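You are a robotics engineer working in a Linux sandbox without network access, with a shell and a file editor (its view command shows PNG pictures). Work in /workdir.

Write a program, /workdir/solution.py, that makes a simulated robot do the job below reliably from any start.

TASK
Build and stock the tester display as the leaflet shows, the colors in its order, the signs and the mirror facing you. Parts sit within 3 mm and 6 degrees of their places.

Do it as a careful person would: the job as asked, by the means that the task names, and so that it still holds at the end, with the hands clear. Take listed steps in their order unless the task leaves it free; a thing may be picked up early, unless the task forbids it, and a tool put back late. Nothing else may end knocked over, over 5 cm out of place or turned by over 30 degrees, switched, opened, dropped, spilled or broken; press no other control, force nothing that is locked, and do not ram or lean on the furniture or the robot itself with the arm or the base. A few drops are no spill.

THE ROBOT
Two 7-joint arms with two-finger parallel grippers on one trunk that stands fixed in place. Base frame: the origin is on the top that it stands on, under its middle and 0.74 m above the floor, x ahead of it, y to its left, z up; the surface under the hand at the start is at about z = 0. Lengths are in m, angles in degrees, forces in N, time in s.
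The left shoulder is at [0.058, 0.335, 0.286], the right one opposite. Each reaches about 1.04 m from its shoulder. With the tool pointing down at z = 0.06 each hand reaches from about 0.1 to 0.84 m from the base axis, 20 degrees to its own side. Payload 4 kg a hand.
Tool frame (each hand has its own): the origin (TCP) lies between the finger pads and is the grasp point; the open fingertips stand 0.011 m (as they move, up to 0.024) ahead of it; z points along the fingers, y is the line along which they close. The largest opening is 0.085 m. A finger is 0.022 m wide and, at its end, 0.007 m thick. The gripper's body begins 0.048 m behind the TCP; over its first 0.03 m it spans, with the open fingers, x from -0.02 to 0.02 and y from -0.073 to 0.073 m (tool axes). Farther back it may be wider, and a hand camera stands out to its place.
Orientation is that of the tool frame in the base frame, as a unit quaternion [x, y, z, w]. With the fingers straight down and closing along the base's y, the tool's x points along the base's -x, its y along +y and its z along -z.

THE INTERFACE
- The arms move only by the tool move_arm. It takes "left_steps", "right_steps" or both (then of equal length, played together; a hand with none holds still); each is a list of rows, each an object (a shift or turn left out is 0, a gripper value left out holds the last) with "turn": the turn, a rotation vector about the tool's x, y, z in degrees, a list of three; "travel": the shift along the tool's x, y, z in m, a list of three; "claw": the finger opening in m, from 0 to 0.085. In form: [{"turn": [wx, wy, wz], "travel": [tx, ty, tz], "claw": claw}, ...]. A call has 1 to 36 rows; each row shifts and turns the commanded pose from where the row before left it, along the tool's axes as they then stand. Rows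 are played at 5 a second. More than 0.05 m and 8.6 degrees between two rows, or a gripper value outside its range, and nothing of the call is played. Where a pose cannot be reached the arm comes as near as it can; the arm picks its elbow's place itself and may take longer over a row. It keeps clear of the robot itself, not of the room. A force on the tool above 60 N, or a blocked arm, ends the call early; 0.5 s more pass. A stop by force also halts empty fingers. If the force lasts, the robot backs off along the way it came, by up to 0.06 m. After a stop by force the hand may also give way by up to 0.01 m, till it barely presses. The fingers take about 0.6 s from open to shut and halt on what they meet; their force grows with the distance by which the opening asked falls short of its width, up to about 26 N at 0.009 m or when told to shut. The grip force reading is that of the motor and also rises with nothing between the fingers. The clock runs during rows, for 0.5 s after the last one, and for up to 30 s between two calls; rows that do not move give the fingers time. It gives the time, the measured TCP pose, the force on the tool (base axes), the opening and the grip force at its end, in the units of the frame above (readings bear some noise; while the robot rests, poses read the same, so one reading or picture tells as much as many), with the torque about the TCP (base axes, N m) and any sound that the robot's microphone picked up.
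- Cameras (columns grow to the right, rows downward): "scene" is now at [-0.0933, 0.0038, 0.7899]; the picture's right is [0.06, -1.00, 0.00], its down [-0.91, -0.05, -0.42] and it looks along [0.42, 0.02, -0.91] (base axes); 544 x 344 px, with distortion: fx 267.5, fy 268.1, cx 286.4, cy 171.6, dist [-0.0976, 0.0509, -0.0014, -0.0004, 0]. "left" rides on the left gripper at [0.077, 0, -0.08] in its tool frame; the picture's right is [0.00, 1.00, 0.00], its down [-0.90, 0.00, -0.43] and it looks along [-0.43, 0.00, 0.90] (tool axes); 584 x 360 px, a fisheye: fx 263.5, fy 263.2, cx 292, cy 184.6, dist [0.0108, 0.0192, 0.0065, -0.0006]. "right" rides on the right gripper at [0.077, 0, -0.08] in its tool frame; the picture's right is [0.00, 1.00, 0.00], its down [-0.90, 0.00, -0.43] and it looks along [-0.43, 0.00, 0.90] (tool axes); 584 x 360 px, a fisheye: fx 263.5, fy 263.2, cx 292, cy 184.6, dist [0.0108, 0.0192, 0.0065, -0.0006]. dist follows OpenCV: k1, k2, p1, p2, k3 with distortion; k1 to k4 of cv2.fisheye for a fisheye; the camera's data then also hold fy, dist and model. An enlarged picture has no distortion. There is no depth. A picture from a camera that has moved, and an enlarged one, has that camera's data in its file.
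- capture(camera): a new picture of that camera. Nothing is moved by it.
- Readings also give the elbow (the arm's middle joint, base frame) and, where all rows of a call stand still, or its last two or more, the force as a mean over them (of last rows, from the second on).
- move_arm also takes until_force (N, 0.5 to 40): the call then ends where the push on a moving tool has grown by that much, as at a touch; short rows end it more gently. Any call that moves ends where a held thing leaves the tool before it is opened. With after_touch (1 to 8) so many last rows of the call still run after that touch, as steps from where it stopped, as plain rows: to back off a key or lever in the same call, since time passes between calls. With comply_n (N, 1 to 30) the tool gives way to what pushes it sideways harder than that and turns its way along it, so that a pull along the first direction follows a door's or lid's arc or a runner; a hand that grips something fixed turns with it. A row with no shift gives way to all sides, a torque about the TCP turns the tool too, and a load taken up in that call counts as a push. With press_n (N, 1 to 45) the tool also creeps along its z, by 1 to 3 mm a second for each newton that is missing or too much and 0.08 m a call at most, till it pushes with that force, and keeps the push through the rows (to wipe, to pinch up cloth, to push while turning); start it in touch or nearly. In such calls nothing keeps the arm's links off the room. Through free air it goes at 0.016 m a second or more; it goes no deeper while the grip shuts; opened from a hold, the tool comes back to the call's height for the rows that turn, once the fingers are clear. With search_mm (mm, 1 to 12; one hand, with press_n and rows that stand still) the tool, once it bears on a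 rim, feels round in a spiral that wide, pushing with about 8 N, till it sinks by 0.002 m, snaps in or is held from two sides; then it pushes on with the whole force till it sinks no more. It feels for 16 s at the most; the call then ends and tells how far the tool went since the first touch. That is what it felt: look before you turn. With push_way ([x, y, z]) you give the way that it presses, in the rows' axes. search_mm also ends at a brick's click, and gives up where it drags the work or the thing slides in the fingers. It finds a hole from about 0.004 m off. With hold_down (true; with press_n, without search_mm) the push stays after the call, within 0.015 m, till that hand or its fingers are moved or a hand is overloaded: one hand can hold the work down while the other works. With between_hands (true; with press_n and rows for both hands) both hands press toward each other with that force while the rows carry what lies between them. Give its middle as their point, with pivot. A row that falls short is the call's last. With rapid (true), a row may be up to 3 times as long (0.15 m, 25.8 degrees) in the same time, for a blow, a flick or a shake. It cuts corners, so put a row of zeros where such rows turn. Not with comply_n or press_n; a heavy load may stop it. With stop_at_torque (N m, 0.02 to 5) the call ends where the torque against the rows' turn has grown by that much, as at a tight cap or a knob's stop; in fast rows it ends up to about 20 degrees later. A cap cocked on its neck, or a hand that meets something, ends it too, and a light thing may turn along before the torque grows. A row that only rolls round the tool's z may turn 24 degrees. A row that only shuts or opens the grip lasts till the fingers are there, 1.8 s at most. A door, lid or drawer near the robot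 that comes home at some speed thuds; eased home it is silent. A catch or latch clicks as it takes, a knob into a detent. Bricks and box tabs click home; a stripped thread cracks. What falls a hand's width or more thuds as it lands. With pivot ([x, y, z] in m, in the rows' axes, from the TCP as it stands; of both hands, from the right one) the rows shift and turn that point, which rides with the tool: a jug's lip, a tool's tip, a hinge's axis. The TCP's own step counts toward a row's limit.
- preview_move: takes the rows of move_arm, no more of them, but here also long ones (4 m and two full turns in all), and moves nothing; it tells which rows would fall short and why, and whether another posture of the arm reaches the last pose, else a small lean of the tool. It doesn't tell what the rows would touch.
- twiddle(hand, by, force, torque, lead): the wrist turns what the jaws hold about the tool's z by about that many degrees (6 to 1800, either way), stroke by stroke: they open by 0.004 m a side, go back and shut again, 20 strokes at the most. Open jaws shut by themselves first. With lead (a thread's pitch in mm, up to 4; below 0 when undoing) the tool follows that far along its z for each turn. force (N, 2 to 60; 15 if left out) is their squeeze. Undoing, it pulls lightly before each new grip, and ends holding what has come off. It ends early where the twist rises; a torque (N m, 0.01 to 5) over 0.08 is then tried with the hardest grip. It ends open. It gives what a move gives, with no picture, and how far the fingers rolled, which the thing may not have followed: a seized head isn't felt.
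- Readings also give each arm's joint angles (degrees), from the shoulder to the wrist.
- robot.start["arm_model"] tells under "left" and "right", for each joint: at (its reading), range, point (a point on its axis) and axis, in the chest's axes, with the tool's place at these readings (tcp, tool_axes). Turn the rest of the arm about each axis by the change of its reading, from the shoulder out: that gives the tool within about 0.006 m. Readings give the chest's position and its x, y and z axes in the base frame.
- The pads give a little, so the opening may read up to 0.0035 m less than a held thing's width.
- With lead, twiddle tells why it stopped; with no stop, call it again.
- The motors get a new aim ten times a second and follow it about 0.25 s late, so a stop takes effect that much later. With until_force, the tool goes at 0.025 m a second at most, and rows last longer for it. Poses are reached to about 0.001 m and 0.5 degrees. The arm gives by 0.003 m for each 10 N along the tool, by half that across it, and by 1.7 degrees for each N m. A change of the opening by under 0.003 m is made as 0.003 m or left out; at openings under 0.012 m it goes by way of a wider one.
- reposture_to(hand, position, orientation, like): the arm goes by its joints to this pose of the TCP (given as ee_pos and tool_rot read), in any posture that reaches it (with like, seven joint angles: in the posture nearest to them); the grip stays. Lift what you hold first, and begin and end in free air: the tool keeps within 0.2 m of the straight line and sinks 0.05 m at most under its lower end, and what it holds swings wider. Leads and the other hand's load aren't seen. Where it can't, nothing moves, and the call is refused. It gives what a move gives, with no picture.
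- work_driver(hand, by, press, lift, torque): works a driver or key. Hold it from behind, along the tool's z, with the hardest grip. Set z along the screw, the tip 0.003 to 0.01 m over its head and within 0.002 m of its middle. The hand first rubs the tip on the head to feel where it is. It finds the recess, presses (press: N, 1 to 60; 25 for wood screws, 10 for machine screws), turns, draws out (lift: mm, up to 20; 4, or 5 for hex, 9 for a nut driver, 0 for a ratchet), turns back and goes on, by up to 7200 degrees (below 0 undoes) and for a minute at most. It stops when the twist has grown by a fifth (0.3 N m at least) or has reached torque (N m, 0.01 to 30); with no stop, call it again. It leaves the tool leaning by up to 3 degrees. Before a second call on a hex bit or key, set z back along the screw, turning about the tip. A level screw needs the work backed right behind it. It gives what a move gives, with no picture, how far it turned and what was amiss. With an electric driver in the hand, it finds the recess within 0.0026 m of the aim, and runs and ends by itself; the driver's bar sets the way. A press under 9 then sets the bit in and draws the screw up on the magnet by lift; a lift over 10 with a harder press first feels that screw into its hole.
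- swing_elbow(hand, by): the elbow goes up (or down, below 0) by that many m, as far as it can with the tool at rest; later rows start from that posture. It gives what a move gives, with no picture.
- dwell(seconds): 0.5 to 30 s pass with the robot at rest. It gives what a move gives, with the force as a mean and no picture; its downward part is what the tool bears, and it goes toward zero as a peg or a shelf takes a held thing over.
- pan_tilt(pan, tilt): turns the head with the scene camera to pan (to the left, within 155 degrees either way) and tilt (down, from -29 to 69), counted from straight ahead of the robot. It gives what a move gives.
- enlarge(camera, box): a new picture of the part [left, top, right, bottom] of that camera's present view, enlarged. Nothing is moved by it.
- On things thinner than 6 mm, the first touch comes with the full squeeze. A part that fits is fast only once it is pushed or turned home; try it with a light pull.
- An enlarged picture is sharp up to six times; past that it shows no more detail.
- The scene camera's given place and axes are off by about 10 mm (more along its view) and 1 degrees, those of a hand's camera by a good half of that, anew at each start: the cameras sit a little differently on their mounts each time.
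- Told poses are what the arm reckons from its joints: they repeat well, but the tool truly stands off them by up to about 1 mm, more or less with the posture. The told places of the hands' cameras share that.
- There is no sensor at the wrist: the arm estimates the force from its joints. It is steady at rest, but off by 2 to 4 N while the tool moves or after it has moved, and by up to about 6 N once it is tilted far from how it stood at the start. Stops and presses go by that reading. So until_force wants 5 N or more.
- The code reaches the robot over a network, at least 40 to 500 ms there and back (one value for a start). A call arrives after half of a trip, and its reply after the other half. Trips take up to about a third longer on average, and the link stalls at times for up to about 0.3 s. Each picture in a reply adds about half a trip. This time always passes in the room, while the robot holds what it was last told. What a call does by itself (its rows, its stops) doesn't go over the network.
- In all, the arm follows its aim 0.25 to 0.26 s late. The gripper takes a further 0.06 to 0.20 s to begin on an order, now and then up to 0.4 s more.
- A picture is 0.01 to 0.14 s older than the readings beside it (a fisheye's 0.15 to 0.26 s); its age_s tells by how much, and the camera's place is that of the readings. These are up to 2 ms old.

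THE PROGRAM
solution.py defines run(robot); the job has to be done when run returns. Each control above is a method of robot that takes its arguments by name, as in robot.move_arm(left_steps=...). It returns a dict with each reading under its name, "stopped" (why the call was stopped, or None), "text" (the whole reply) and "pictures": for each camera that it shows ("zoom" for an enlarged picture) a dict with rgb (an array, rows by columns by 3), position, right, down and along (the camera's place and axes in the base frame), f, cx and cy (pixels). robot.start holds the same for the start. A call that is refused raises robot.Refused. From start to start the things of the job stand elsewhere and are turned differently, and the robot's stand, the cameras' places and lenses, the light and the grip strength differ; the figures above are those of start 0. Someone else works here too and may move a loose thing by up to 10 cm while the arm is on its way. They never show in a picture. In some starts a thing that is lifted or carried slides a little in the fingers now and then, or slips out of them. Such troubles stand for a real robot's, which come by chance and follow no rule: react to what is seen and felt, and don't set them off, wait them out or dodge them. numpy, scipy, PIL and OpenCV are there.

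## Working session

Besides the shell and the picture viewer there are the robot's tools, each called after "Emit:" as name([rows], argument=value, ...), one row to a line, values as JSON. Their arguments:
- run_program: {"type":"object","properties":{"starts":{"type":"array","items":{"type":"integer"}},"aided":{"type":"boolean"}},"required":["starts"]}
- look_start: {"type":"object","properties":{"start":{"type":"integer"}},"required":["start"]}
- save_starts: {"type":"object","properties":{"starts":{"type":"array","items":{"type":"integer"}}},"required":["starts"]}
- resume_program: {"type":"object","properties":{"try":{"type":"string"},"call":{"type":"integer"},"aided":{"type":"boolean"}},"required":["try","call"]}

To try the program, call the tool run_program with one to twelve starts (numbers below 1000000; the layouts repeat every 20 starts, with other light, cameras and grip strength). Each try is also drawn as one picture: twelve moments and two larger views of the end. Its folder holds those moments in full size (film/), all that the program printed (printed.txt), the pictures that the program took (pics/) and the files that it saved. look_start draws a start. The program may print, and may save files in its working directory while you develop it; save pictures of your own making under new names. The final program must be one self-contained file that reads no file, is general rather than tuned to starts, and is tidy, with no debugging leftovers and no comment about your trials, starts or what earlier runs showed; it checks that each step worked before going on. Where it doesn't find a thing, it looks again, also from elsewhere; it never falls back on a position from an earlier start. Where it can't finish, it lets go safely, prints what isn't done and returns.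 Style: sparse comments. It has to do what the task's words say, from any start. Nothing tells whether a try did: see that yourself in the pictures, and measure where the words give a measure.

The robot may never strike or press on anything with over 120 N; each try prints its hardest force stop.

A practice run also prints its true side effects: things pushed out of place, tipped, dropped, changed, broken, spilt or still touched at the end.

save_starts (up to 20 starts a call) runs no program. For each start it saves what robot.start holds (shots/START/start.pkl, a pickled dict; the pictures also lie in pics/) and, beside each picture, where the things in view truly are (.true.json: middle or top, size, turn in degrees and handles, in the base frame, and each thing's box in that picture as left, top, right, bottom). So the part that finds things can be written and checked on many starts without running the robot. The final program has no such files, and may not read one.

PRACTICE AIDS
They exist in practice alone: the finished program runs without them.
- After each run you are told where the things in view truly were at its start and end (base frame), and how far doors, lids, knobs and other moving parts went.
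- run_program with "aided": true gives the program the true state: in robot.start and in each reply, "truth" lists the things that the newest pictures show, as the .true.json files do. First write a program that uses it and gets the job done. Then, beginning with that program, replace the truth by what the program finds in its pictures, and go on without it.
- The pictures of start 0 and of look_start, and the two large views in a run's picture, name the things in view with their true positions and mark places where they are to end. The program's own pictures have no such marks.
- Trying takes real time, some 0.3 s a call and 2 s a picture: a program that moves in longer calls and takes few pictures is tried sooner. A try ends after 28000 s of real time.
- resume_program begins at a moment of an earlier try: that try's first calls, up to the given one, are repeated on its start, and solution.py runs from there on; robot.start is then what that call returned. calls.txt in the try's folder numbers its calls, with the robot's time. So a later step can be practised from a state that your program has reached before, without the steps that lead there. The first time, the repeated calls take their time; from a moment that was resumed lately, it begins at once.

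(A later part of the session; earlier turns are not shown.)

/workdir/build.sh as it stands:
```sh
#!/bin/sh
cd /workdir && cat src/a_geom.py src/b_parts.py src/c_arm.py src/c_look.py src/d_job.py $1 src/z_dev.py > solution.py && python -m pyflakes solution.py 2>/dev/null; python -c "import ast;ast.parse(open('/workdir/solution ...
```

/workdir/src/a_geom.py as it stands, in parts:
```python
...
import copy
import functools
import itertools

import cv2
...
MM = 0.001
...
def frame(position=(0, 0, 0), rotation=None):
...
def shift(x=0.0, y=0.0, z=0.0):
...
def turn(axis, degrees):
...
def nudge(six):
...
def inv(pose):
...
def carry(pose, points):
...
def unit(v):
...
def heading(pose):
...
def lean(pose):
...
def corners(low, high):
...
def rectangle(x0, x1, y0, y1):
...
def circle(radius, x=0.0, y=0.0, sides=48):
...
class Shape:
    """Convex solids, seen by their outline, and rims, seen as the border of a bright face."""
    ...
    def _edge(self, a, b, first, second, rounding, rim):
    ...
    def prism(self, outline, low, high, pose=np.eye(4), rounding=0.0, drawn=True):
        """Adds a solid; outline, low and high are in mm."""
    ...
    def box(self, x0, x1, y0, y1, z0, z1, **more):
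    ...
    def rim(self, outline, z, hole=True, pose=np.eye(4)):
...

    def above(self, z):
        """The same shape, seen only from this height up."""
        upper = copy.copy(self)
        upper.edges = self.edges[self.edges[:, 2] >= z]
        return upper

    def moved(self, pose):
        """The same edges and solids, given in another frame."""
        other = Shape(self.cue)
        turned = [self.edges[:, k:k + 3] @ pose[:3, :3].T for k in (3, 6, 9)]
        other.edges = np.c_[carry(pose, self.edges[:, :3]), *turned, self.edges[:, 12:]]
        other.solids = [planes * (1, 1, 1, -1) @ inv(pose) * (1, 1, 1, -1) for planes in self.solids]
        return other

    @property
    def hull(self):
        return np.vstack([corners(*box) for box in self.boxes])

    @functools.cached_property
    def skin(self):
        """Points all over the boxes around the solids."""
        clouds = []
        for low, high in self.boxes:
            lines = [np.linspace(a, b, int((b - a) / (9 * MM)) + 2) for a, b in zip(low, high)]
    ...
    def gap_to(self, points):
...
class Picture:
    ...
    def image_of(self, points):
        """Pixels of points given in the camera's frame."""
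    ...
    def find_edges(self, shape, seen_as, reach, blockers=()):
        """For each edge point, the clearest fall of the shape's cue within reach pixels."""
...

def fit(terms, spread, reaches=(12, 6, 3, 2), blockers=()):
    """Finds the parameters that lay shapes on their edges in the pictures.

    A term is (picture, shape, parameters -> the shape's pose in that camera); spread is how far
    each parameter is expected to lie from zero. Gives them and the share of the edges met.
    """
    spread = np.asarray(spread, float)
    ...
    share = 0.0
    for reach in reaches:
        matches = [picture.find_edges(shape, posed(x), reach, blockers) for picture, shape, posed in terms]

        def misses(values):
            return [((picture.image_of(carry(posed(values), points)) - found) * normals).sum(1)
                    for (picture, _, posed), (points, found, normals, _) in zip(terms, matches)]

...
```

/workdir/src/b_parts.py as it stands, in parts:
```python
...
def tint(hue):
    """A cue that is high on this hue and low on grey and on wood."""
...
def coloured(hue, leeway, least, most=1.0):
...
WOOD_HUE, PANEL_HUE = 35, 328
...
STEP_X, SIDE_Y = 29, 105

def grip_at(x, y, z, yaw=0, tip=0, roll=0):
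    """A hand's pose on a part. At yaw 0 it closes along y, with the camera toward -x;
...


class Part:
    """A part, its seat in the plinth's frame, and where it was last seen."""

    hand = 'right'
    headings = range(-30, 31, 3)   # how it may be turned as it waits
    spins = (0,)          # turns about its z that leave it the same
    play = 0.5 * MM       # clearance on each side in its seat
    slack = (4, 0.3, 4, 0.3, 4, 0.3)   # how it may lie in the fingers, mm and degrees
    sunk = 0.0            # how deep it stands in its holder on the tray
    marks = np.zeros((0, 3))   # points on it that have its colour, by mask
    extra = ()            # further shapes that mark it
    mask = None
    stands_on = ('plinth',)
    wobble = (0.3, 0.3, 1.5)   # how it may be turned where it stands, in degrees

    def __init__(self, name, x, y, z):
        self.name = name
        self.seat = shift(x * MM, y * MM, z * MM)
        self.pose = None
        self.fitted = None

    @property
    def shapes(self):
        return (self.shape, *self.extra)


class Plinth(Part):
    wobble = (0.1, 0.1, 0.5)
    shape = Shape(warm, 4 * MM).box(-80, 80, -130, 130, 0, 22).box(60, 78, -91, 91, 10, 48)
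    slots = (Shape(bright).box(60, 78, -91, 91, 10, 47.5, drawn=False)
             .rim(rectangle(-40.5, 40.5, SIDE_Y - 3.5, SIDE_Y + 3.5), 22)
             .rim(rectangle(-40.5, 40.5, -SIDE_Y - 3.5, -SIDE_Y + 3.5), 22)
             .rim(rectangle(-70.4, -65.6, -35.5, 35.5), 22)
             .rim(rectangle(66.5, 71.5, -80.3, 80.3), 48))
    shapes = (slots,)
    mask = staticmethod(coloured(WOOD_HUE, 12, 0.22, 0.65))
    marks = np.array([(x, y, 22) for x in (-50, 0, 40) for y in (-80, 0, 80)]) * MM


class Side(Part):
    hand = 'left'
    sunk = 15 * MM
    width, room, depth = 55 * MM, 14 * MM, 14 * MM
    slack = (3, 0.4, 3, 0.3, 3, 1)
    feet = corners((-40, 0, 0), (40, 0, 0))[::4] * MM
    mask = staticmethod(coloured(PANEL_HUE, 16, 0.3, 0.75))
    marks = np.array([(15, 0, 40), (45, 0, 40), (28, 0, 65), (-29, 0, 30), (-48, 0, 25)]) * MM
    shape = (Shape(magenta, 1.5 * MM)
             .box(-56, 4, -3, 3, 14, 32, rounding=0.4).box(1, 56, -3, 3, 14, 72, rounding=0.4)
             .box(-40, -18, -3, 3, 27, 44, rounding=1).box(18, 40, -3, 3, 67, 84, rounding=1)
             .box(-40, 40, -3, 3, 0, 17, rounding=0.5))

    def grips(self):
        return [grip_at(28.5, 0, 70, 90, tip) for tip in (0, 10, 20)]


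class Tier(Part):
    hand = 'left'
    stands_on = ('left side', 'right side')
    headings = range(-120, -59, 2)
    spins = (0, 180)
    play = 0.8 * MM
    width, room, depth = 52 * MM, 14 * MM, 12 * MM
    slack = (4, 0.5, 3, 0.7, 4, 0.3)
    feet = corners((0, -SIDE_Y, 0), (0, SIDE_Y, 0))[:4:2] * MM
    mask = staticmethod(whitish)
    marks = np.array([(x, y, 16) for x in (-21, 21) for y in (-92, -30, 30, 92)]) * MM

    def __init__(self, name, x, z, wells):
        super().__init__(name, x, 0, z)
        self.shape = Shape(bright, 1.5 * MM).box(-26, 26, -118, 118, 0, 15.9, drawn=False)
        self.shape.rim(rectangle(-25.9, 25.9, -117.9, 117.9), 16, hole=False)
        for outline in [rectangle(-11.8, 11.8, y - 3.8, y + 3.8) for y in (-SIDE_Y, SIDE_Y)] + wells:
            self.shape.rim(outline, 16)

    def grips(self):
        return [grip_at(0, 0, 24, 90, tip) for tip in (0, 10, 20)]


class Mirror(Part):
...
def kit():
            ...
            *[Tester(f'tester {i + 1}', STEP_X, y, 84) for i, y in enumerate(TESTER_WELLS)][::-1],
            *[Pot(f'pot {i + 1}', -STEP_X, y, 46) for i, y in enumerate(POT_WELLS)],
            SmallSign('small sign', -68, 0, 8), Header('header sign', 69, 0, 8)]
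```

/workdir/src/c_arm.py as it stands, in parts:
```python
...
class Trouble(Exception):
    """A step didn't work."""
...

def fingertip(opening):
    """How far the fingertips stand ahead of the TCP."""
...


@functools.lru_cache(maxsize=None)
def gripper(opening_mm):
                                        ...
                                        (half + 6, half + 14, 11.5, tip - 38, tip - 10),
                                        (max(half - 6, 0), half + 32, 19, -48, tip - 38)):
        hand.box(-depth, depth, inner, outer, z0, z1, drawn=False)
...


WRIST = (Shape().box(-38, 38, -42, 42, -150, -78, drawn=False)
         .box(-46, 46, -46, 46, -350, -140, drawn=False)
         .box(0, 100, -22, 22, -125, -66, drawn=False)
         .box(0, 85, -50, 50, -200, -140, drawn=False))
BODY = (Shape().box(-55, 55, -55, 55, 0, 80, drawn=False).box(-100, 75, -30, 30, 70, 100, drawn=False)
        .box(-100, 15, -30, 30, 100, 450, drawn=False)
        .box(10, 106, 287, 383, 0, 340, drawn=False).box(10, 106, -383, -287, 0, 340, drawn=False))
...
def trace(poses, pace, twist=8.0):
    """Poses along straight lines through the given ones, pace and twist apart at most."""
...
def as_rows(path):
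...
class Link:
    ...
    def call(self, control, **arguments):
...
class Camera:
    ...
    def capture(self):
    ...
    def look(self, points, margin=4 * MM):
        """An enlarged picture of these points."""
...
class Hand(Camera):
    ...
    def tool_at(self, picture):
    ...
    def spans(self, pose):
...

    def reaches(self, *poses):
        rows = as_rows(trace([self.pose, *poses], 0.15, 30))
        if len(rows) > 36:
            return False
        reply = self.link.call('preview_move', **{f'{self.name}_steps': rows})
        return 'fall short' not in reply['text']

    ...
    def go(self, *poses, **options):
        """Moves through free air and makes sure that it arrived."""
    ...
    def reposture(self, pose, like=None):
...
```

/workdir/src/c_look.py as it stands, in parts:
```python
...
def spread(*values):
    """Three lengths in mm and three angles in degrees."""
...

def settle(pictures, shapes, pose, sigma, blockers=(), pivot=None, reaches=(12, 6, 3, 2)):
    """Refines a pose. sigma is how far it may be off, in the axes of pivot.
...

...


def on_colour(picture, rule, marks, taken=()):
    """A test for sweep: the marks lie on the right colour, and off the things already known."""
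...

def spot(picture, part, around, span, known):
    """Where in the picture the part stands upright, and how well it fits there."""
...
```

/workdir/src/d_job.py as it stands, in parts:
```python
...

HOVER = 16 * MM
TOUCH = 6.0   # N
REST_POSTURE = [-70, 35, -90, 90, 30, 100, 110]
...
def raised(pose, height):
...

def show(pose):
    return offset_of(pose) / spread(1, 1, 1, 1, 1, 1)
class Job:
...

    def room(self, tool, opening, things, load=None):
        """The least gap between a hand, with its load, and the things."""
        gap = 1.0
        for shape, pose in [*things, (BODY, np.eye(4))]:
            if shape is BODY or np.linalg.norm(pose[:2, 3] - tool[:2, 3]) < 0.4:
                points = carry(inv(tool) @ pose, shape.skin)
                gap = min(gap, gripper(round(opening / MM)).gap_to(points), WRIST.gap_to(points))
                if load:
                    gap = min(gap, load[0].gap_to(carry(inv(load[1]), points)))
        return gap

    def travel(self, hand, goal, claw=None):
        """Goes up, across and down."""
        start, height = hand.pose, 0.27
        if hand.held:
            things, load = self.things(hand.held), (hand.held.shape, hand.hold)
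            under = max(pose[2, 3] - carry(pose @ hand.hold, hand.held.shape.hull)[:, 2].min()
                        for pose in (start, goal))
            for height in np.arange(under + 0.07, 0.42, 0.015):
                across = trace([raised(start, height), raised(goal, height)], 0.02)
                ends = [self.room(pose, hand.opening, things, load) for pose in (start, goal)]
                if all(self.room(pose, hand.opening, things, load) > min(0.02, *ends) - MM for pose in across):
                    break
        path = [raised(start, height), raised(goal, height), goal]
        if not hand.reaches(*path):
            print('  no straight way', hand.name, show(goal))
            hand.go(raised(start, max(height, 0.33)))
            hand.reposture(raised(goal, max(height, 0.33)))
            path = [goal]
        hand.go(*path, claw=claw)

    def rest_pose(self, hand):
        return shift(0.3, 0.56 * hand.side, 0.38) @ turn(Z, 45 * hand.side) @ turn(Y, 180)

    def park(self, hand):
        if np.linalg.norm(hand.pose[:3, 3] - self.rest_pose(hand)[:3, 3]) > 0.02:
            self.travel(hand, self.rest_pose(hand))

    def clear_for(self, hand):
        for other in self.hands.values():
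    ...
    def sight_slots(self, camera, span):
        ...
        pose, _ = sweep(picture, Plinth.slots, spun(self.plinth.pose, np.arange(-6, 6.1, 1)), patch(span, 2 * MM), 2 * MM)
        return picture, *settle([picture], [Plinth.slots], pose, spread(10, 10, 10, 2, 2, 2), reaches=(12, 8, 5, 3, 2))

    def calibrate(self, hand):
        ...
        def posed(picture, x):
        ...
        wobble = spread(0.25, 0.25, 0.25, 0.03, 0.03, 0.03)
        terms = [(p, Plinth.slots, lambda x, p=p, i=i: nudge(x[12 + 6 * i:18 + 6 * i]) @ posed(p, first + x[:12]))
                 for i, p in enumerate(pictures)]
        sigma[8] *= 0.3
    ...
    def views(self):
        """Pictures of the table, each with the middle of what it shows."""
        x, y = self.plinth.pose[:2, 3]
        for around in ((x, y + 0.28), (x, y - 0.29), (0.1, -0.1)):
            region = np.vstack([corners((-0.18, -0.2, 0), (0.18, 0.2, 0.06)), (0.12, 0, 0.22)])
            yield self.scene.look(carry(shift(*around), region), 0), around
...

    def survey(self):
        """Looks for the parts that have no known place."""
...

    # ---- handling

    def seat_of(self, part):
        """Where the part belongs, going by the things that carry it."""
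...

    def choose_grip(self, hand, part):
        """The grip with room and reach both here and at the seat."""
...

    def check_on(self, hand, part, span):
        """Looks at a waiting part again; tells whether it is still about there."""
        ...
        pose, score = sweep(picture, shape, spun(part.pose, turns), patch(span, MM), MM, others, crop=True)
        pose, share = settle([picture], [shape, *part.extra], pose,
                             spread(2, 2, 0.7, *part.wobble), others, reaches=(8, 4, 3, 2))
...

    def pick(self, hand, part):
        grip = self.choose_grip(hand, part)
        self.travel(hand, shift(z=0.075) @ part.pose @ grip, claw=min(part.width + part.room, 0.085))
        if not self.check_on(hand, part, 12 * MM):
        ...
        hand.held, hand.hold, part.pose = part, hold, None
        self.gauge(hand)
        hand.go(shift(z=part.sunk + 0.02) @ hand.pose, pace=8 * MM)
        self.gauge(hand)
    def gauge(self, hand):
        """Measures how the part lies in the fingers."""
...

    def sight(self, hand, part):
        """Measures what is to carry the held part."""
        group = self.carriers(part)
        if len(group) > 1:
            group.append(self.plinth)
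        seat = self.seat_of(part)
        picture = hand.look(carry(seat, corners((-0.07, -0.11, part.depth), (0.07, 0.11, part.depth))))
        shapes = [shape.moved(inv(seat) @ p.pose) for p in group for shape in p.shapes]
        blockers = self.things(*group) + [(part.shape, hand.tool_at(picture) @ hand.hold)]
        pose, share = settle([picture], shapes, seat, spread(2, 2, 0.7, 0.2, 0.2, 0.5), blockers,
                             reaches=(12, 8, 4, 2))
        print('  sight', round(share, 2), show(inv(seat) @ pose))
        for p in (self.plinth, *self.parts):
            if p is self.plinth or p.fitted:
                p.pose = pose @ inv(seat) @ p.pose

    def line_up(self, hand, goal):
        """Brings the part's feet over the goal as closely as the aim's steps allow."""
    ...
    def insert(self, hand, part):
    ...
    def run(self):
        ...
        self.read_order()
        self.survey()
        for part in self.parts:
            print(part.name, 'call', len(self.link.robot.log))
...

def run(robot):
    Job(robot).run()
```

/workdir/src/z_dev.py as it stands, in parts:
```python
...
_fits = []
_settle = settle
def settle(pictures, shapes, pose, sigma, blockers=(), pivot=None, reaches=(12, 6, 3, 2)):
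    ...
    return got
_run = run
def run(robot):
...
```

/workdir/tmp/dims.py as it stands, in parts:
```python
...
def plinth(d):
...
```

```bash
cd /workdir && cp -r src src_v1 && python - <<'E'
def rep(a,b):
    global s
    assert s.count(a)==1,(a,s.count(a))
    s=s.replace(a,b)
s=open('src/a_geom.py').read()
a=s.index("    def moved(self"); b=s.index("    @property\n    def hull")
s=s[:a]+s[b:]
rep("""    def above(self, z):""","""    def band(self, outline, low, high):
        \"\"\"Adds the borders of a stripe round a solid.\"\"\"
        for z, inward in ((low, Z), (high, -Z)):
            points = np.c_[outline, np.full(len(outline), z)] * MM
            for a, b in zip(points, np.roll(points, -1, 0)):
                self._edge(a, b, unit(np.cross(b - a, Z)), inward, 0, 1)
        return self

    def above(self, z):""")
rep("def fit(terms, spread, reaches=(12, 6, 3, 2), blockers=()):","def fit(terms, spread, reaches):")
rep("""    A term is (picture, shape, parameters -> the shape's pose in that camera); spread is how far
    each parameter is expected to lie from zero. Gives them and the share of the edges met.""",
"""    A term is (picture, shape, parameters -> the shape's pose in that camera, what may hide it);
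    spread is how far each parameter may lie from zero. Gives them and the share of the edges met.""")
rep("for picture, shape, posed in terms]","\n                   for picture, shape, posed, blockers in terms]")
rep("reach, blockers) \n","reach, blockers)\n")
rep("for (picture, _, posed), (points","for (picture, _, posed, _), (points")
open('src/a_geom.py','w').write(s)

s=open('src/c_arm.py').read()
a=s.index("def fingertip"); b=s.index("@functools.lru_cache")
finger=s[a:b]; s=s[:a]+s[b:]
rep("(max(half - 6, 0), half + 32, 19, -48, tip - 38)","(half + 2, half + 32, 19, -48, tip - 38)")
rep("""    def reaches(self, *poses):
        rows = as_rows(trace([self.pose, *poses], 0.15, 30))
        if len(rows) > 36:
            return False
        reply = self.link.call('preview_move', **{f'{self.name}_steps': rows})
""","""    def reaches(self, *poses):
        rows = as_rows(trace([self.pose, *poses], 0.2, 60))
        reply = self.link.call('preview_move', **{f'{self.name}_steps': rows})
        if 'fall short' in reply['text']:
            print('  preview', len(rows), reply['text'])
""")
open('src/c_arm.py','w').write(s)

s=open('src/b_parts.py').read()
a=s.index("def grip_at")
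s=s[:a]+finger+'''class Part:
    """A part, its seat in the plinth's frame, and where it was last seen."""

    hand = 'right'                  # the hand that is tried first
    stands_on = ('plinth',)
    play = 0.5 * MM                 # clearance on each side in its seat
    sunk = 0.0                      # how deep it stands in its holder on the tray
    headings = range(-30, 31, 3)    # how it may be turned as it waits
    spins = (0,)                    # turns about its z that leave it the same
    wobble = (0.3, 0.3, 1.5)        # how far it may be off its expected turn, in degrees
    slack = (4, 0.3, 4, 0.3, 4, 0.3)   # how it may lie in the fingers, in mm and degrees
    yaws, rolls = (0, 180), (0,)    # ways to take it; at yaw 0 the fingers close along y
    tips = (0, 10, -10, 20, -20, 30, -30, 45, -45)
    mask = None                     # its colour
    marks = np.zeros((0, 3))        # points on it that have this colour
    extra = ()                      # further shapes that mark it

    def __init__(self, name, x, y, z):
        self.name = name
        self.seat = shift(x * MM, y * MM, z * MM)
        self.pose = None
        self.fitted = False

    @property
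    def shapes(self):
        return (self.shape, *self.extra)

    def grips(self):
        """Poses of a hand on the part, each with how awkward it is. The pads bear at touch,
        and their tips reach past it; a positive tip leans the hand away from its camera."""
        back = fingertip(self.width) - self.past
        for (rank, yaw), roll, tip in itertools.product(enumerate(self.yaws), self.rolls, self.tips):
            pose = frame(self.touch) @ turn(Z, yaw) @ turn(X, roll) @ turn(Y, 180 + tip) @ shift(z=-back)
            yield rank + abs(roll) / 10 + max(tip / 10, -tip / 7), pose


'''+s[s.index("class Plinth"):s.index("class Side")]+'''class Side(Part):
    hand = 'left'
    sunk = 15 * MM
    width, room, depth = 55 * MM, 14 * MM, 14 * MM
    touch, past, yaws = (28.5 * MM, 0, 60 * MM), 10 * MM, (90, -90)
    slack = (3, 0.4, 3, 0.3, 3, 1)
    feet = np.array([(-40, 0, 0), (40, 0, 0)]) * MM
    mask = staticmethod(coloured(PANEL_HUE, 16, 0.3, 0.75))
    marks = np.array([(15, 0, 40), (45, 0, 40), (28, 0, 65), (-29, 0, 30), (-48, 0, 25)]) * MM
    shape = (Shape(magenta, 1.5 * MM)
             .box(-56, 4, -3, 3, 14, 32, rounding=0.4).box(1, 56, -3, 3, 14, 72, rounding=0.4)
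             .box(-40, -18, -3, 3, 27, 44, rounding=1).box(18, 40, -3, 3, 67, 84, rounding=1)
             .box(-40, 40, -3, 3, 0, 17, rounding=0.5))


class Tier(Part):
    hand = 'left'
    stands_on = ('left side', 'right side')
    headings = range(-120, -59, 2)
    spins = (0, 180)
    play = 0.8 * MM
    width, room, depth = 52 * MM, 14 * MM, 12 * MM
    touch, past, yaws = (0, 0, 10 * MM), 6 * MM, (90, -90)
    slack = (4, 0.5, 3, 0.7, 4, 0.3)
    feet = np.array([(0, -SIDE_Y, 0), (0, SIDE_Y, 0)]) * MM
    mask = staticmethod(whitish)
    marks = np.array([(x, y, 16) for x in (-21, 21) for y in (-92, -30, 30, 92)]) * MM

    def __init__(self, name, x, z, wells):
        super().__init__(name, x, 0, z)
        self.shape = Shape(bright, 1.5 * MM).box(-26, 26, -118, 118, 0, 15.9, drawn=False)
        self.shape.rim(rectangle(-25.9, 25.9, -117.9, 117.9), 16, hole=False)
        for outline in [rectangle(-11.8, 11.8, y - 3.8, y + 3.8) for y in (-SIDE_Y, SIDE_Y)] + wells:
            self.shape.rim(outline, 16)


class Mirror(Part):
    stands_on = ('tester tier',)
    sunk = 22 * MM
    width, room, depth = 48 * MM, 20 * MM, 12 * MM
    touch, past = (0, 0, 54 * MM), 15 * MM
    yaws, rolls, tips = (0,), (0, 15, -15, 25, -25, 35, -35), (0, 10, -10)
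    slack = (3, 0.4, 3, 4, 4, 3)
    feet = np.array([(0, -5, 0), (0, 5, 0)]) * MM
    face = shift(z=54 * MM) @ turn(Y, -90)
    shape = (Shape(dark, 1 * MM).prism(circle(24), -4, 4, face, rounding=0.3)
             .box(-5, 5, -5, 5, 0, 32, rounding=0.3))
    extra = (Shape(dark, 1 * MM).rim(circle(23.9), 4, False, face).rim(circle(21.55), 4, True, face),)


class Round(Part):
    headings = (0,)
    spins = tuple(range(0, 360, 15))
    wobble = (0.3, 0.3, 0.01)
    feet = np.zeros((1, 3))

    def paint(self, hue):
        self.mask = coloured(hue, 12, 0.45)
        self.outline = circle(self.width / 2 / MM, sides=64)
        self.shape = Shape(tint(hue), 1 * MM).prism(self.outline, 0, self.height, rounding=self.rounding)


class Tester(Round):
    stands_on = ('tester tier',)
    sunk = 16 * MM
    width, room, depth = 20 * MM, 18 * MM, 12 * MM
    touch, past, yaws = (0, 0, 66 * MM), 14 * MM, (-90, 90, 0, 180)
    height, rounding = 78, 1.2
    slack = (4, 0.3, 4, 0.4, 4, 0.01)
    marks = np.array([(0, 0, 62), (0, 0, 69), (0, 0, 76)]) * MM

    def paint(self, hue):
        super().paint(hue)
        self.shape.band(self.outline, 52, 55.9)


class Pot(Round):
    stands_on = ('pot tier',)
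    play = 0.6 * MM
    width, room, depth = 40 * MM, 22 * MM, 12 * MM
    touch, past = (0, 0, 25 * MM), 8 * MM
    height, rounding = 32, 1.6
    slack = (4, 0.3, 4, 0.7, 4, 0.01)
    marks = np.c_[circle(15.5, sides=6), np.full(6, 32)] * MM
    extra = (Shape(palest, 1 * MM).rim(circle(11), 32, hole=False),)


class SmallSign(Part):
    sunk = 12 * MM
    width, room, depth = 70 * MM, 14 * MM, 14 * MM
    touch, past, yaws = (-3 * MM, 0, 32 * MM), 10 * MM, (0,)
    slack = (3, 0.4, 3, 1, 4, 3)
    feet = np.array([(0, -35, 0), (0, 35, 0)]) * MM
    shape = Shape(dark, 1 * MM).box(-2, 2, -35, 35, 0, 42, rounding=0.5)


class Header(Part):
    sunk = 48 * MM
    width, room, depth = 4 * MM, 20 * MM, 40 * MM
    touch, past, yaws = (0, 20 * MM, 190 * MM), 18 * MM, (-90,)
    feet = np.array([(0, -80, 0), (0, 80, 0)]) * MM
    mask = staticmethod(coloured(PANEL_HUE, 22, 0.15))
    marks = np.array([(0, y, z) for y in (-60, 0, 60) for z in (65, 95)]) * MM
    shape = Shape(magenta, 2 * MM).box(-2, 2, -80, 80, 0, 210, rounding=0.4)


'''+s[s.index("def kit"):]
rep("-STEP_X, y, 46)","-STEP_X, y, 44)")
open('src/b_parts.py','w').write(s)

s=open('src/c_look.py').read()
a=s.index("def settle"); b=s.index("def on_colour")
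s=s[:a]+'''def settle_together(picture, members, pivot, sigma, reaches):
    """The move that lays (shape, pose, what may hide it) members on their edges, and the share
    of these that were met. sigma is how far they may be off, in the axes of pivot."""
    to_camera = inv(picture.pose) @ pivot
    terms = [(picture, shape, lambda x, local=inv(pivot) @ pose: to_camera @ nudge(x) @ local, blockers)
             for shape, pose, blockers in members]
    x, share = fit(terms, sigma, reaches)
    return pivot @ nudge(x) @ inv(pivot), share


def settle(picture, shapes, pose, sigma, blockers=(), pivot=None, reaches=(12, 6, 3, 2)):
    """Refines one thing's pose."""
    move, share = settle_together(picture, [(shape, pose, blockers) for shape in shapes],
                                  frame(pose[:3, 3]) if pivot is None else pivot, sigma, reaches)
    return move @ pose, share


'''+s[b:]
rep("settle([picture], [shape, *part.extra]","settle(picture, [shape, *part.extra]")
open('src/c_look.py','w').write(s)

s=open('src/z_dev.py').read()
a=s.index("_settle = settle"); b=s.index("_run = run")
s=s[:a]+'''_settle = settle_together
def settle_together(p, members, pivot, sigma, reaches):
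    got = _settle(p, members, pivot, sigma, reaches)
    marks = []
    for shape, pose, blockers in members:
        seen = inv(p.pose) @ got[0] @ pose
        pts, found, normals, strength = p.find_edges(shape, seen, 3, blockers)
        at = p.image_of(carry(seen, pts))
        marks.append(np.c_[at, ((at - found) * normals).sum(1), strength])
    _fits.append(dict(call=p.data.get('call'), marks=np.vstack(marks), before=members[0][1], after=got[0] @ members[0][1], share=got[1],
                      correction=inv(p.told) @ p.pose, tool=[b[1] for b in p.blockers]))
    return got
'''+s[b:]
open('src/z_dev.py','w').write(s)

s=open('src/d_job.py').read()
s=s.replace("settle([picture],","settle(picture,")
rep("posed(p, first + x[:12]))\n","posed(p, first + x[:12]), ())\n")
a=s.index("    def room(self"); b=s.index("    def rest_pose")
s=s[:a]+'''    def room(self, tool, opening, things, load=None):
        """The least gap between a hand, with its load, and the things."""
        fingers = gripper(round(opening / MM))
        gap = carry(tool, np.vstack([fingers.hull, WRIST.hull]))[:, 2].min()
        for shape, pose in [*things, (BODY, np.eye(4))]:
            points = carry(inv(tool) @ pose, shape.skin)
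            points = points[np.hypot(points[:, 0], points[:, 1]) < 0.2]
            gap = min(gap, fingers.gap_to(points), WRIST.gap_to(points))
            if load:
                gap = min(gap, load[0].gap_to(carry(inv(load[1]), points)))
        return gap

    def way(self, hand, start, goal, part=None, hold=None):
        """Up, across and down, as low as the things allow."""
        things, load, height = self.things(part), None, 0.27
        opening = part.width if part else 0.085
        if part:
            load = part.shape, hold
            height = 0.05 + max(pose[2, 3] - carry(pose @ hold, part.shape.hull)[:, 2].min()
                                for pose in (start, goal))
        while True:
            path = [raised(start, height), raised(goal, height), goal]
            across = trace(path[:2], 0.02)
            if height > 0.4 or all(hand.spans(pose) or pose[2, 3] > 0.26 for pose in across) and all(
                    self.room(pose, opening, things, load) > 14 * MM for pose in across):
                return path
            height += 0.015

    def travel(self, hand, goal, claw=None):
        path = self.way(hand, hand.pose, goal, hand.held, hand.hold)
        if not hand.reaches(*path):
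            print('  no straight way', hand.name, show(goal))
            height = path[0][2, 3] + 0.05
            hand.go(raised(hand.pose, height))
            hand.reposture(raised(goal, height))
            path = [goal]
        hand.go(*path, claw=claw)

'''+s[b:]
a=s.index("    def survey(self"); b=s.index("    # ---- handling")
s=s[:a]+'''    def survey(self, wanted):
        """Looks over the table till the wanted parts are found."""
        waiting = sorted((p for p in self.parts if not p.fitted), key=lambda p: p.mask is None)
        for picture, around in self.views():
            for part in list(waiting):
                centre, span = around, 0.2
                if part.mask is None:
                    if self.parts[-1].pose is None:
                        continue
                    centre, span = carry(self.parts[-1].pose, (-0.07, 0, 0)), 0.09
                pose, share, score = spot(picture, part, centre, span, self.things(*waiting))
                if share > 0.55:
                    part.pose = pose
                    waiting.remove(part)
                    print('  found', part.name, round(score, 2), round(share, 2), show(pose))
            if not set(wanted) & set(waiting):
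                return

'''+s[b:]
rep("""        x, y = self.plinth.pose[:2, 3]
        for around in ((x, y + 0.28)""","""        x, y = self.plinth.pose[:2, 3]
        self.clear_for(None)
        for around in ((x, y + 0.28)""")
a=s.index("    def choose_grip"); b=s.index("    def check_on")
s=s[:a]+'''    def choices(self, part):
        """Hands and grips with room and reach both where the part is and at its seat, the best first."""
        seat, things = self.seat_of(part), self.things(part)
        queue = []
        for awkward, grip in part.grips():
            there = self.room(seat @ grip, part.width + 8 * MM, things)
            for hand, spin in itertools.product(self.hands.values(), part.spins):
                pose = part.pose @ turn(Z, spin)
                if there > MM and hand.spans(pose @ grip) and hand.spans(seat @ grip):
                    twist = sum(abs(twist_of(tool, hand)) for tool in (pose @ grip, seat @ grip))
                    cost = awkward + 4 * (hand.name != part.hand) + twist / 80 + max(0, 4 - there / MM)
                    queue.append((cost + abs((spin + 180) % 360 - 180) / 200, len(queue), False, hand, pose, grip))
        heapq.heapify(queue)
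        while queue:
            cost, index, checked, hand, pose, grip = heapq.heappop(queue)
            if checked:
                yield hand, pose, grip
                continue
            here = self.room(pose @ grip, part.width + part.room, things)
            if here > 2 * MM:
                heapq.heappush(queue, (cost + max(0, 7 - here / MM), index, True, hand, pose, grip))

    def choose(self, part):
        """The best choice that the arm can play through."""
        hover = self.seat_of(part) @ shift(z=part.depth + HOVER)
        for hand, pose, grip in itertools.islice(self.choices(part), 30):
            self.clear_for(hand)
            tool = pose @ grip
            lifted = shift(z=part.sunk + 0.02) @ tool
            path = [*self.way(hand, hand.pose, tool @ shift(z=-APPROACH)), tool,
                    *self.way(hand, lifted, hover @ grip, part, inv(grip)), self.seat_of(part) @ grip]
            print('  grip', hand.name, 'yaw', round(heading(tool) % 360 - 180), round(heading(hover @ grip) % 360 - 180), 'lean', round(180 - lean(tool)))
            if hand.reaches(*path):
                part.pose = pose
                return hand, grip
        raise Trouble(f'the {part.name} is out of reach')

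'''+s[b:]
rep("""    def pick(self, hand, part):
        grip = self.choose_grip(hand, part)
        self.travel(hand, shift(z=0.075) @ part.pose @ grip,""","""    def pick(self, hand, part, grip):
        self.travel(hand, part.pose @ grip @ shift(z=-APPROACH),""")
rep("""        self.gauge(hand)
        hand.go(shift(z=part.sunk + 0.02)""","""        hand.go(shift(z=part.sunk + 0.02)""")
rep("HOVER = 16 * MM\n","APPROACH = 75 * MM\nHOVER = 16 * MM\n")
rep("def show(pose):","""def twist_of(tool, hand):
    \"\"\"How far a downward hand is turned from where its wrist is at ease, in degrees.\"\"\"
    return (heading(tool) - 50 * hand.side) % 360 - 180


def show(pose):""")
a=s.index("    def sight(self"); b=s.index("    def line_up")
s=s[:a]+'''    def sight(self, hand, part):
        """Measures the display from over the held part's seat."""
        built = [self.plinth] + [p for p in self.parts if p.fitted]
        carriers = self.carriers(part)
        seat = self.seat_of(part)
        picture = hand.look(carry(seat, corners((-0.07, -0.11, part.depth), (0.07, 0.11, part.depth))))
        load = [(part.shape, hand.tool_at(picture) @ hand.hold)]
        members = [(shape, p.pose, self.things(p) + load)
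                   for p in (carriers if len(carriers) == 1 else built) for shape in p.shapes]
        move, share = settle_together(picture, members, seat, spread(2, 2, 0.7, 0.2, 0.2, 0.5), (12, 8, 4, 2))
        print('  sight', round(share, 2), show(inv(seat) @ move @ seat))
        for p in built:
            p.pose = move @ p.pose

'''+s[b:]
a=s.index("        self.survey()\n"); b=s.index("def run(robot)")
s=s[:a]+'''        self.survey(self.parts)
        for part in self.parts:
            for attempt in range(4):
                print(part.name, 'call', len(self.link.robot.log))
                try:
                    if attempt:
                        self.survey([part])
                    hand, grip = self.choose(part)
                    self.pick(hand, part, grip)
                    self.insert(hand, part)
                    break
                except Dropped:
                    print('DROPPED')
                    hand.held = None
                    hand.capture()
                    self.scene.capture()
                    self.clear_for(None)
                    for picture, _ in itertools.islice(self.views(), 3):
                        pass
                    self.scene.look(carry(self.plinth.pose, Plinth.shape.hull), 0.08)
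                    return
                except Trouble as trouble:
                    print('TROUBLE', trouble)
                    if any(h.held for h in self.hands.values()):
                        return
        self.clear_for(None)


'''+s[b:]
open('src/d_job.py','w').write(s)
s=open('src/a_geom.py').read()
rep("import functools\n","import functools\nimport heapq\n")
open('src/a_geom.py','w').write(s)
E
./build.sh
```

```text
(no output)
```

Emit:
run_program(starts=[0,15], aided=true)

```text
start 0: the program ran to its end; ended at 592 s after 380 calls; force stops 0; side effects: display tag is still touched; picture: runs/011_start0/film.png
truly, at the start (base frame, m): stepped side middle [0.294, 0.311, 0.046], turned -88.0 degrees; stepped side middle [0.422, 0.316, 0.046], turned -88.0 degrees; pot tier middle [0.352, 0.473, 0.012], turned 2.0 degrees; tester tier middle [0.355, 0.39, 0.012], turned 2.0 degrees; header sign middle [0.453, -0.18, 0.109], turned -90.0 degrees; small sign middle [0.393, -0.125, 0.025], turned -90.0 degrees; round mirror middle [0.393, -0.24, 0.043], turned -90.0 degrees; tester middle [0.333, -0.206, 0.043], turned -90.0 degrees; tester middle [0.333, -0.102, 0.043], turned -90.0 degrees; tester middle [0.333, -0.258, 0.043], turned -90.0 degrees; tester middle [0.333, -0.154, 0.043], turned -90.0 degrees; scrub pot middle [0.268, -0.18, 0.02], turned -90.0 degrees; scrub pot middle [0.268, -0.252, 0.02], turned -90.0 degrees; scrub pot middle [0.094, -0.027, 0.016], turned 84.0 degrees; display leaflet middle [0.631, 0.341, 0.133], turned -89.0 degrees; tester tray middle [0.358, -0.18, 0.025], turned -90.0 degrees
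truly, at the end (base frame, m): stepped side middle [0.338, 0.215, 0.05], turned -90.0 degrees; stepped side middle [0.338, 0.005, 0.05], turned -90.0 degrees; pot tier middle [0.309, 0.11, 0.048], turned 90.0 degrees; tester tier middle [0.367, 0.11, 0.088], turned 90.0 degrees; header sign middle [0.453, -0.18, 0.109], turned -90.0 degrees; small sign middle [0.273, 0.111, 0.059], turned -89.0 degrees; round mirror middle [0.367, 0.11, 0.123], turned -90.0 degrees; tester middle [0.367, 0.183, 0.123], turned -120.0 degrees; tester middle [0.367, 0.147, 0.123], turned -120.0 degrees; tester middle [0.367, 0.072, 0.123], turned -120.0 degrees; tester middle [0.367, 0.036, 0.123], turned -120.0 degrees; scrub pot middle [0.309, 0.17, 0.06], turned -46.0 degrees; scrub pot middle [0.309, 0.11, 0.06], turned 1.0 degrees; scrub pot middle [0.308, 0.05, 0.06], turned -64.0 degrees; display plinth middle [0.338, 0.11, 0.024], turned -90.0 degrees; display panel tray middle [0.354, 0.398, 0.009], turned -88.0 degrees
-0.45 -0.6   0.75] [ 1 -1  0  2  2  0] 0.08
  line [ 0.44 -0.48 -0.46  0.47  0.44  0.71] [-1  1  0 -1 -1  0] 0.21
  line [-0.35  0.41  0.47  0.01 -0.13  0.67] [ 0  0  0 -1 -1 -1] 0.03
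   [337] stopped: stopped in row 19 (right hand): the force on the tool changed by as mu
  down True [-0.53  0.5   0.46  0.01 -0.01  0.67] [-0.7  0.8  1.3]
  seated 0.8 [-0.65  0.44  0.35 -0.02  0.05  0.67]
small sign call 341
  grip right yaw 0 0 lean 0
  look 0.82 0.93 [ 393.55 -124.55    2.28   -0.04   -0.11   -0.09]
  look 0.69 0.69 [ 390.24 -123.56    2.25   -0.06   -0.11   -0.06]
  look 0.69 0.74 [ 391.42 -125.75    1.73   -0.1    -0.13   -0.12]
  width 69.9
  hold 0.86 [ 0.52 -0.02 -0.45 -0.46 -0.49 -0.43]
  hold 0.67 [ 0.27  0.08 -0.29  0.52  0.51  0.57]
  sight 0.97 [ 0.58  0.36 -0.24  0.    0.08 -0.  ]
  line [ 0.03  0.16 -0.08  0.08 -0.27 -0.24] [0 0 0 0 0 0] 0.18
   [357] stopped: stopped in row 7 (right hand): the force on the tool changed by as muc
  down True [ 0.23  0.18 13.73 -0.03 -0.27 -0.24] [0.3 0.1 1. ]
  hold 0.69 [ 0.22  0.   -0.19  0.1  -0.06  0.17]
  sight 0.97 [ 0.04 -0.14  0.1  -0.   -0.02  0.14]
  line [-0.17 -0.03  0.31 -0.13  0.14 -0.09] [0 0 0 0 0 0] 0.23
   [362] stopped: stopped in row 7 (right hand): the force on the tool changed by as muc
  down True [ 0.02  0.27 13.8  -0.13  0.14 -0.09] [ 0.2 -0.1  1.3]
  hold 0.72 [ 0.05 -0.02 -0.04 -0.03 -0.22 -0.05]
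  sight 0.97 [-0.03 -0.16 -0.05  0.02  0.02 -0.04]
  line [-0.05  0.33 -0.6  -0.11 -0.1  -0.01] [ 0  0  1 -1  0  0] 0.06
  line [ 0.17  0.33  0.81 -0.45 -0.1   0.56] [ 0 -1 -1  2  0 -1] 0.19
  line [ 0.07 -0.7  -0.32  0.46  0.02 -0.24] [ 0  1  0 -1  0  0] 0.21
  line [-0.06  0.12 -0.4  -0.11 -0.1  -0.24] [0 0 0 0 0 0] 0.2
   [370] stopped: stopped in row 7 (right hand): the force on the tool changed by as muc
  down True [-0.06  0.42 14.   -0.11 -0.1  -0.24] [-0.1  0.1  1. ]
  hold 0.77 [ 0.14 -0.1  -0.1  -0.01  0.04 -0.04]
  sight 0.96 [-0.17 -0.12 -0.16  0.    0.05  0.01]
  line [ 0.54 -0.15  0.36 -0.1  -0.1  -0.21] [-1  0  0  0 -1  0] 0.26
  line [-0.27 -0.06  0.49  0.02 -0.68  0.25] [1 0 0 0 2 0] 0.22
  line [ 0.35 -0.14  0.25 -0.1   0.36  0.25] [-1  0  0  0 -2  0] 0.16
  line [ 0.25  0.14  0.48  0.02 -0.56  0.25] [0 0 0 0 1 0] 0.23
  line [-0.05  0.14  0.16  0.01 -0.1   0.25] [0 0 0 0 0 0] 0.21
   [379] stopped: stopped in row 7 (right hand): the force on the tool changed by as muc
  down True [-0.26 -0.14 14.27 -0.1  -0.1   0.25] [-0.8  0.4  1.5]
TROUBLE the small sign would not go in

start 15: the program crashed; ended at 2 s after 1 calls; force stops 0; side effects: none; picture: runs/011_start15/film.png
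truly, at the start (base frame, m): stepped side middle [0.192, 0.225, 0.046], turned -94.0 degrees; stepped side middle [0.32, 0.217, 0.046], turned -94.0 degrees; pot tier middle [0.267, 0.381, 0.012], turned -4.0 degrees; tester tier middle [0.261, 0.298, 0.012], turned -4.0 degrees; header sign middle [0.353, -0.28, 0.109], turned -90.0 degrees; small sign middle [0.293, -0.225, 0.025], turned -90.0 degrees; round mirror middle [0.293, -0.34, 0.043], turned -90.0 degrees; tester middle [0.233, -0.306, 0.043], turned -90.0 degrees; tester middle [0.233, -0.202, 0.043], turned -90.0 degrees; tester middle [0.233, -0.358, 0.043], turned -90.0 degrees; tester middle [0.233, -0.254, 0.043], turned -90.0 degrees; scrub pot middle [0.168, -0.28, 0.02], turned -90.0 degrees; scrub pot middle [0.168, -0.352, 0.02], turned -90.0 degrees; scrub pot middle [0.064, -0.144, 0.016], turned 11.0 degrees; display leaflet middle [0.542, 0.253, 0.133], turned -91.0 degrees; tester tray middle [0.258, -0.28, 0.025], turned -90.0 degrees
truly, at the end (base frame, m): stepped side middle [0.192, 0.225, 0.046], turned -94.0 degrees; stepped side middle [0.32, 0.217, 0.046], turned -94.0 degrees; pot tier middle [0.267, 0.381, 0.012], turned -4.0 degrees; tester tier middle [0.261, 0.298, 0.012], turned -4.0 degrees; header sign middle [0.353, -0.28, 0.109], turned -90.0 degrees; small sign middle [0.293, -0.225, 0.025], turned -90.0 degrees; round mirror middle [0.293, -0.34, 0.043], turned -90.0 degrees; tester middle [0.233, -0.306, 0.043], turned -90.0 degrees; tester middle [0.233, -0.202, 0.043], turned -90.0 degrees; tester middle [0.233, -0.358, 0.043], turned -90.0 degrees; tester middle [0.233, -0.254, 0.043], turned -90.0 degrees; scrub pot middle [0.168, -0.28, 0.02], turned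 -90.0 degrees; scrub pot middle [0.168, -0.352, 0.02], turned -90.0 degrees; scrub pot middle [0.064, -0.144, 0.016], turned 11.0 degrees; display leaflet middle [0.542, 0.253, 0.133], turned -91.0 degrees; tester tray middle [0.258, -0.28, 0.025], turned -90.0 degrees
   [1] stopped: stopped in row 5 (left hand): the arm was blocked (forearm on somethin
Traceback (most recent call last):
  File "solution.py", line 1324, in run
    _run(spy)
    ~~~~^^^^^
  File "solution.py", line 1289, in run
    Job(robot).run()
    ~~~~~~~~~~~~~~^^
  File "solution.py", line 1252, in run
    hand.go(raised(hand.pose, 0.38))
    ~~~~~~~^^^^^^^^^^^^^^^^^^^^^^^^^
  File "solution.py", line 803, in go
    raise Trouble(f'the {self.name} hand fell short ({stopped or "out of reach"})')
<run_path>.Trouble: the left hand fell short (stopped in row 5 (left hand): the arm was blocked (forearm on something outside); the commanded pose is now the measured one)
```

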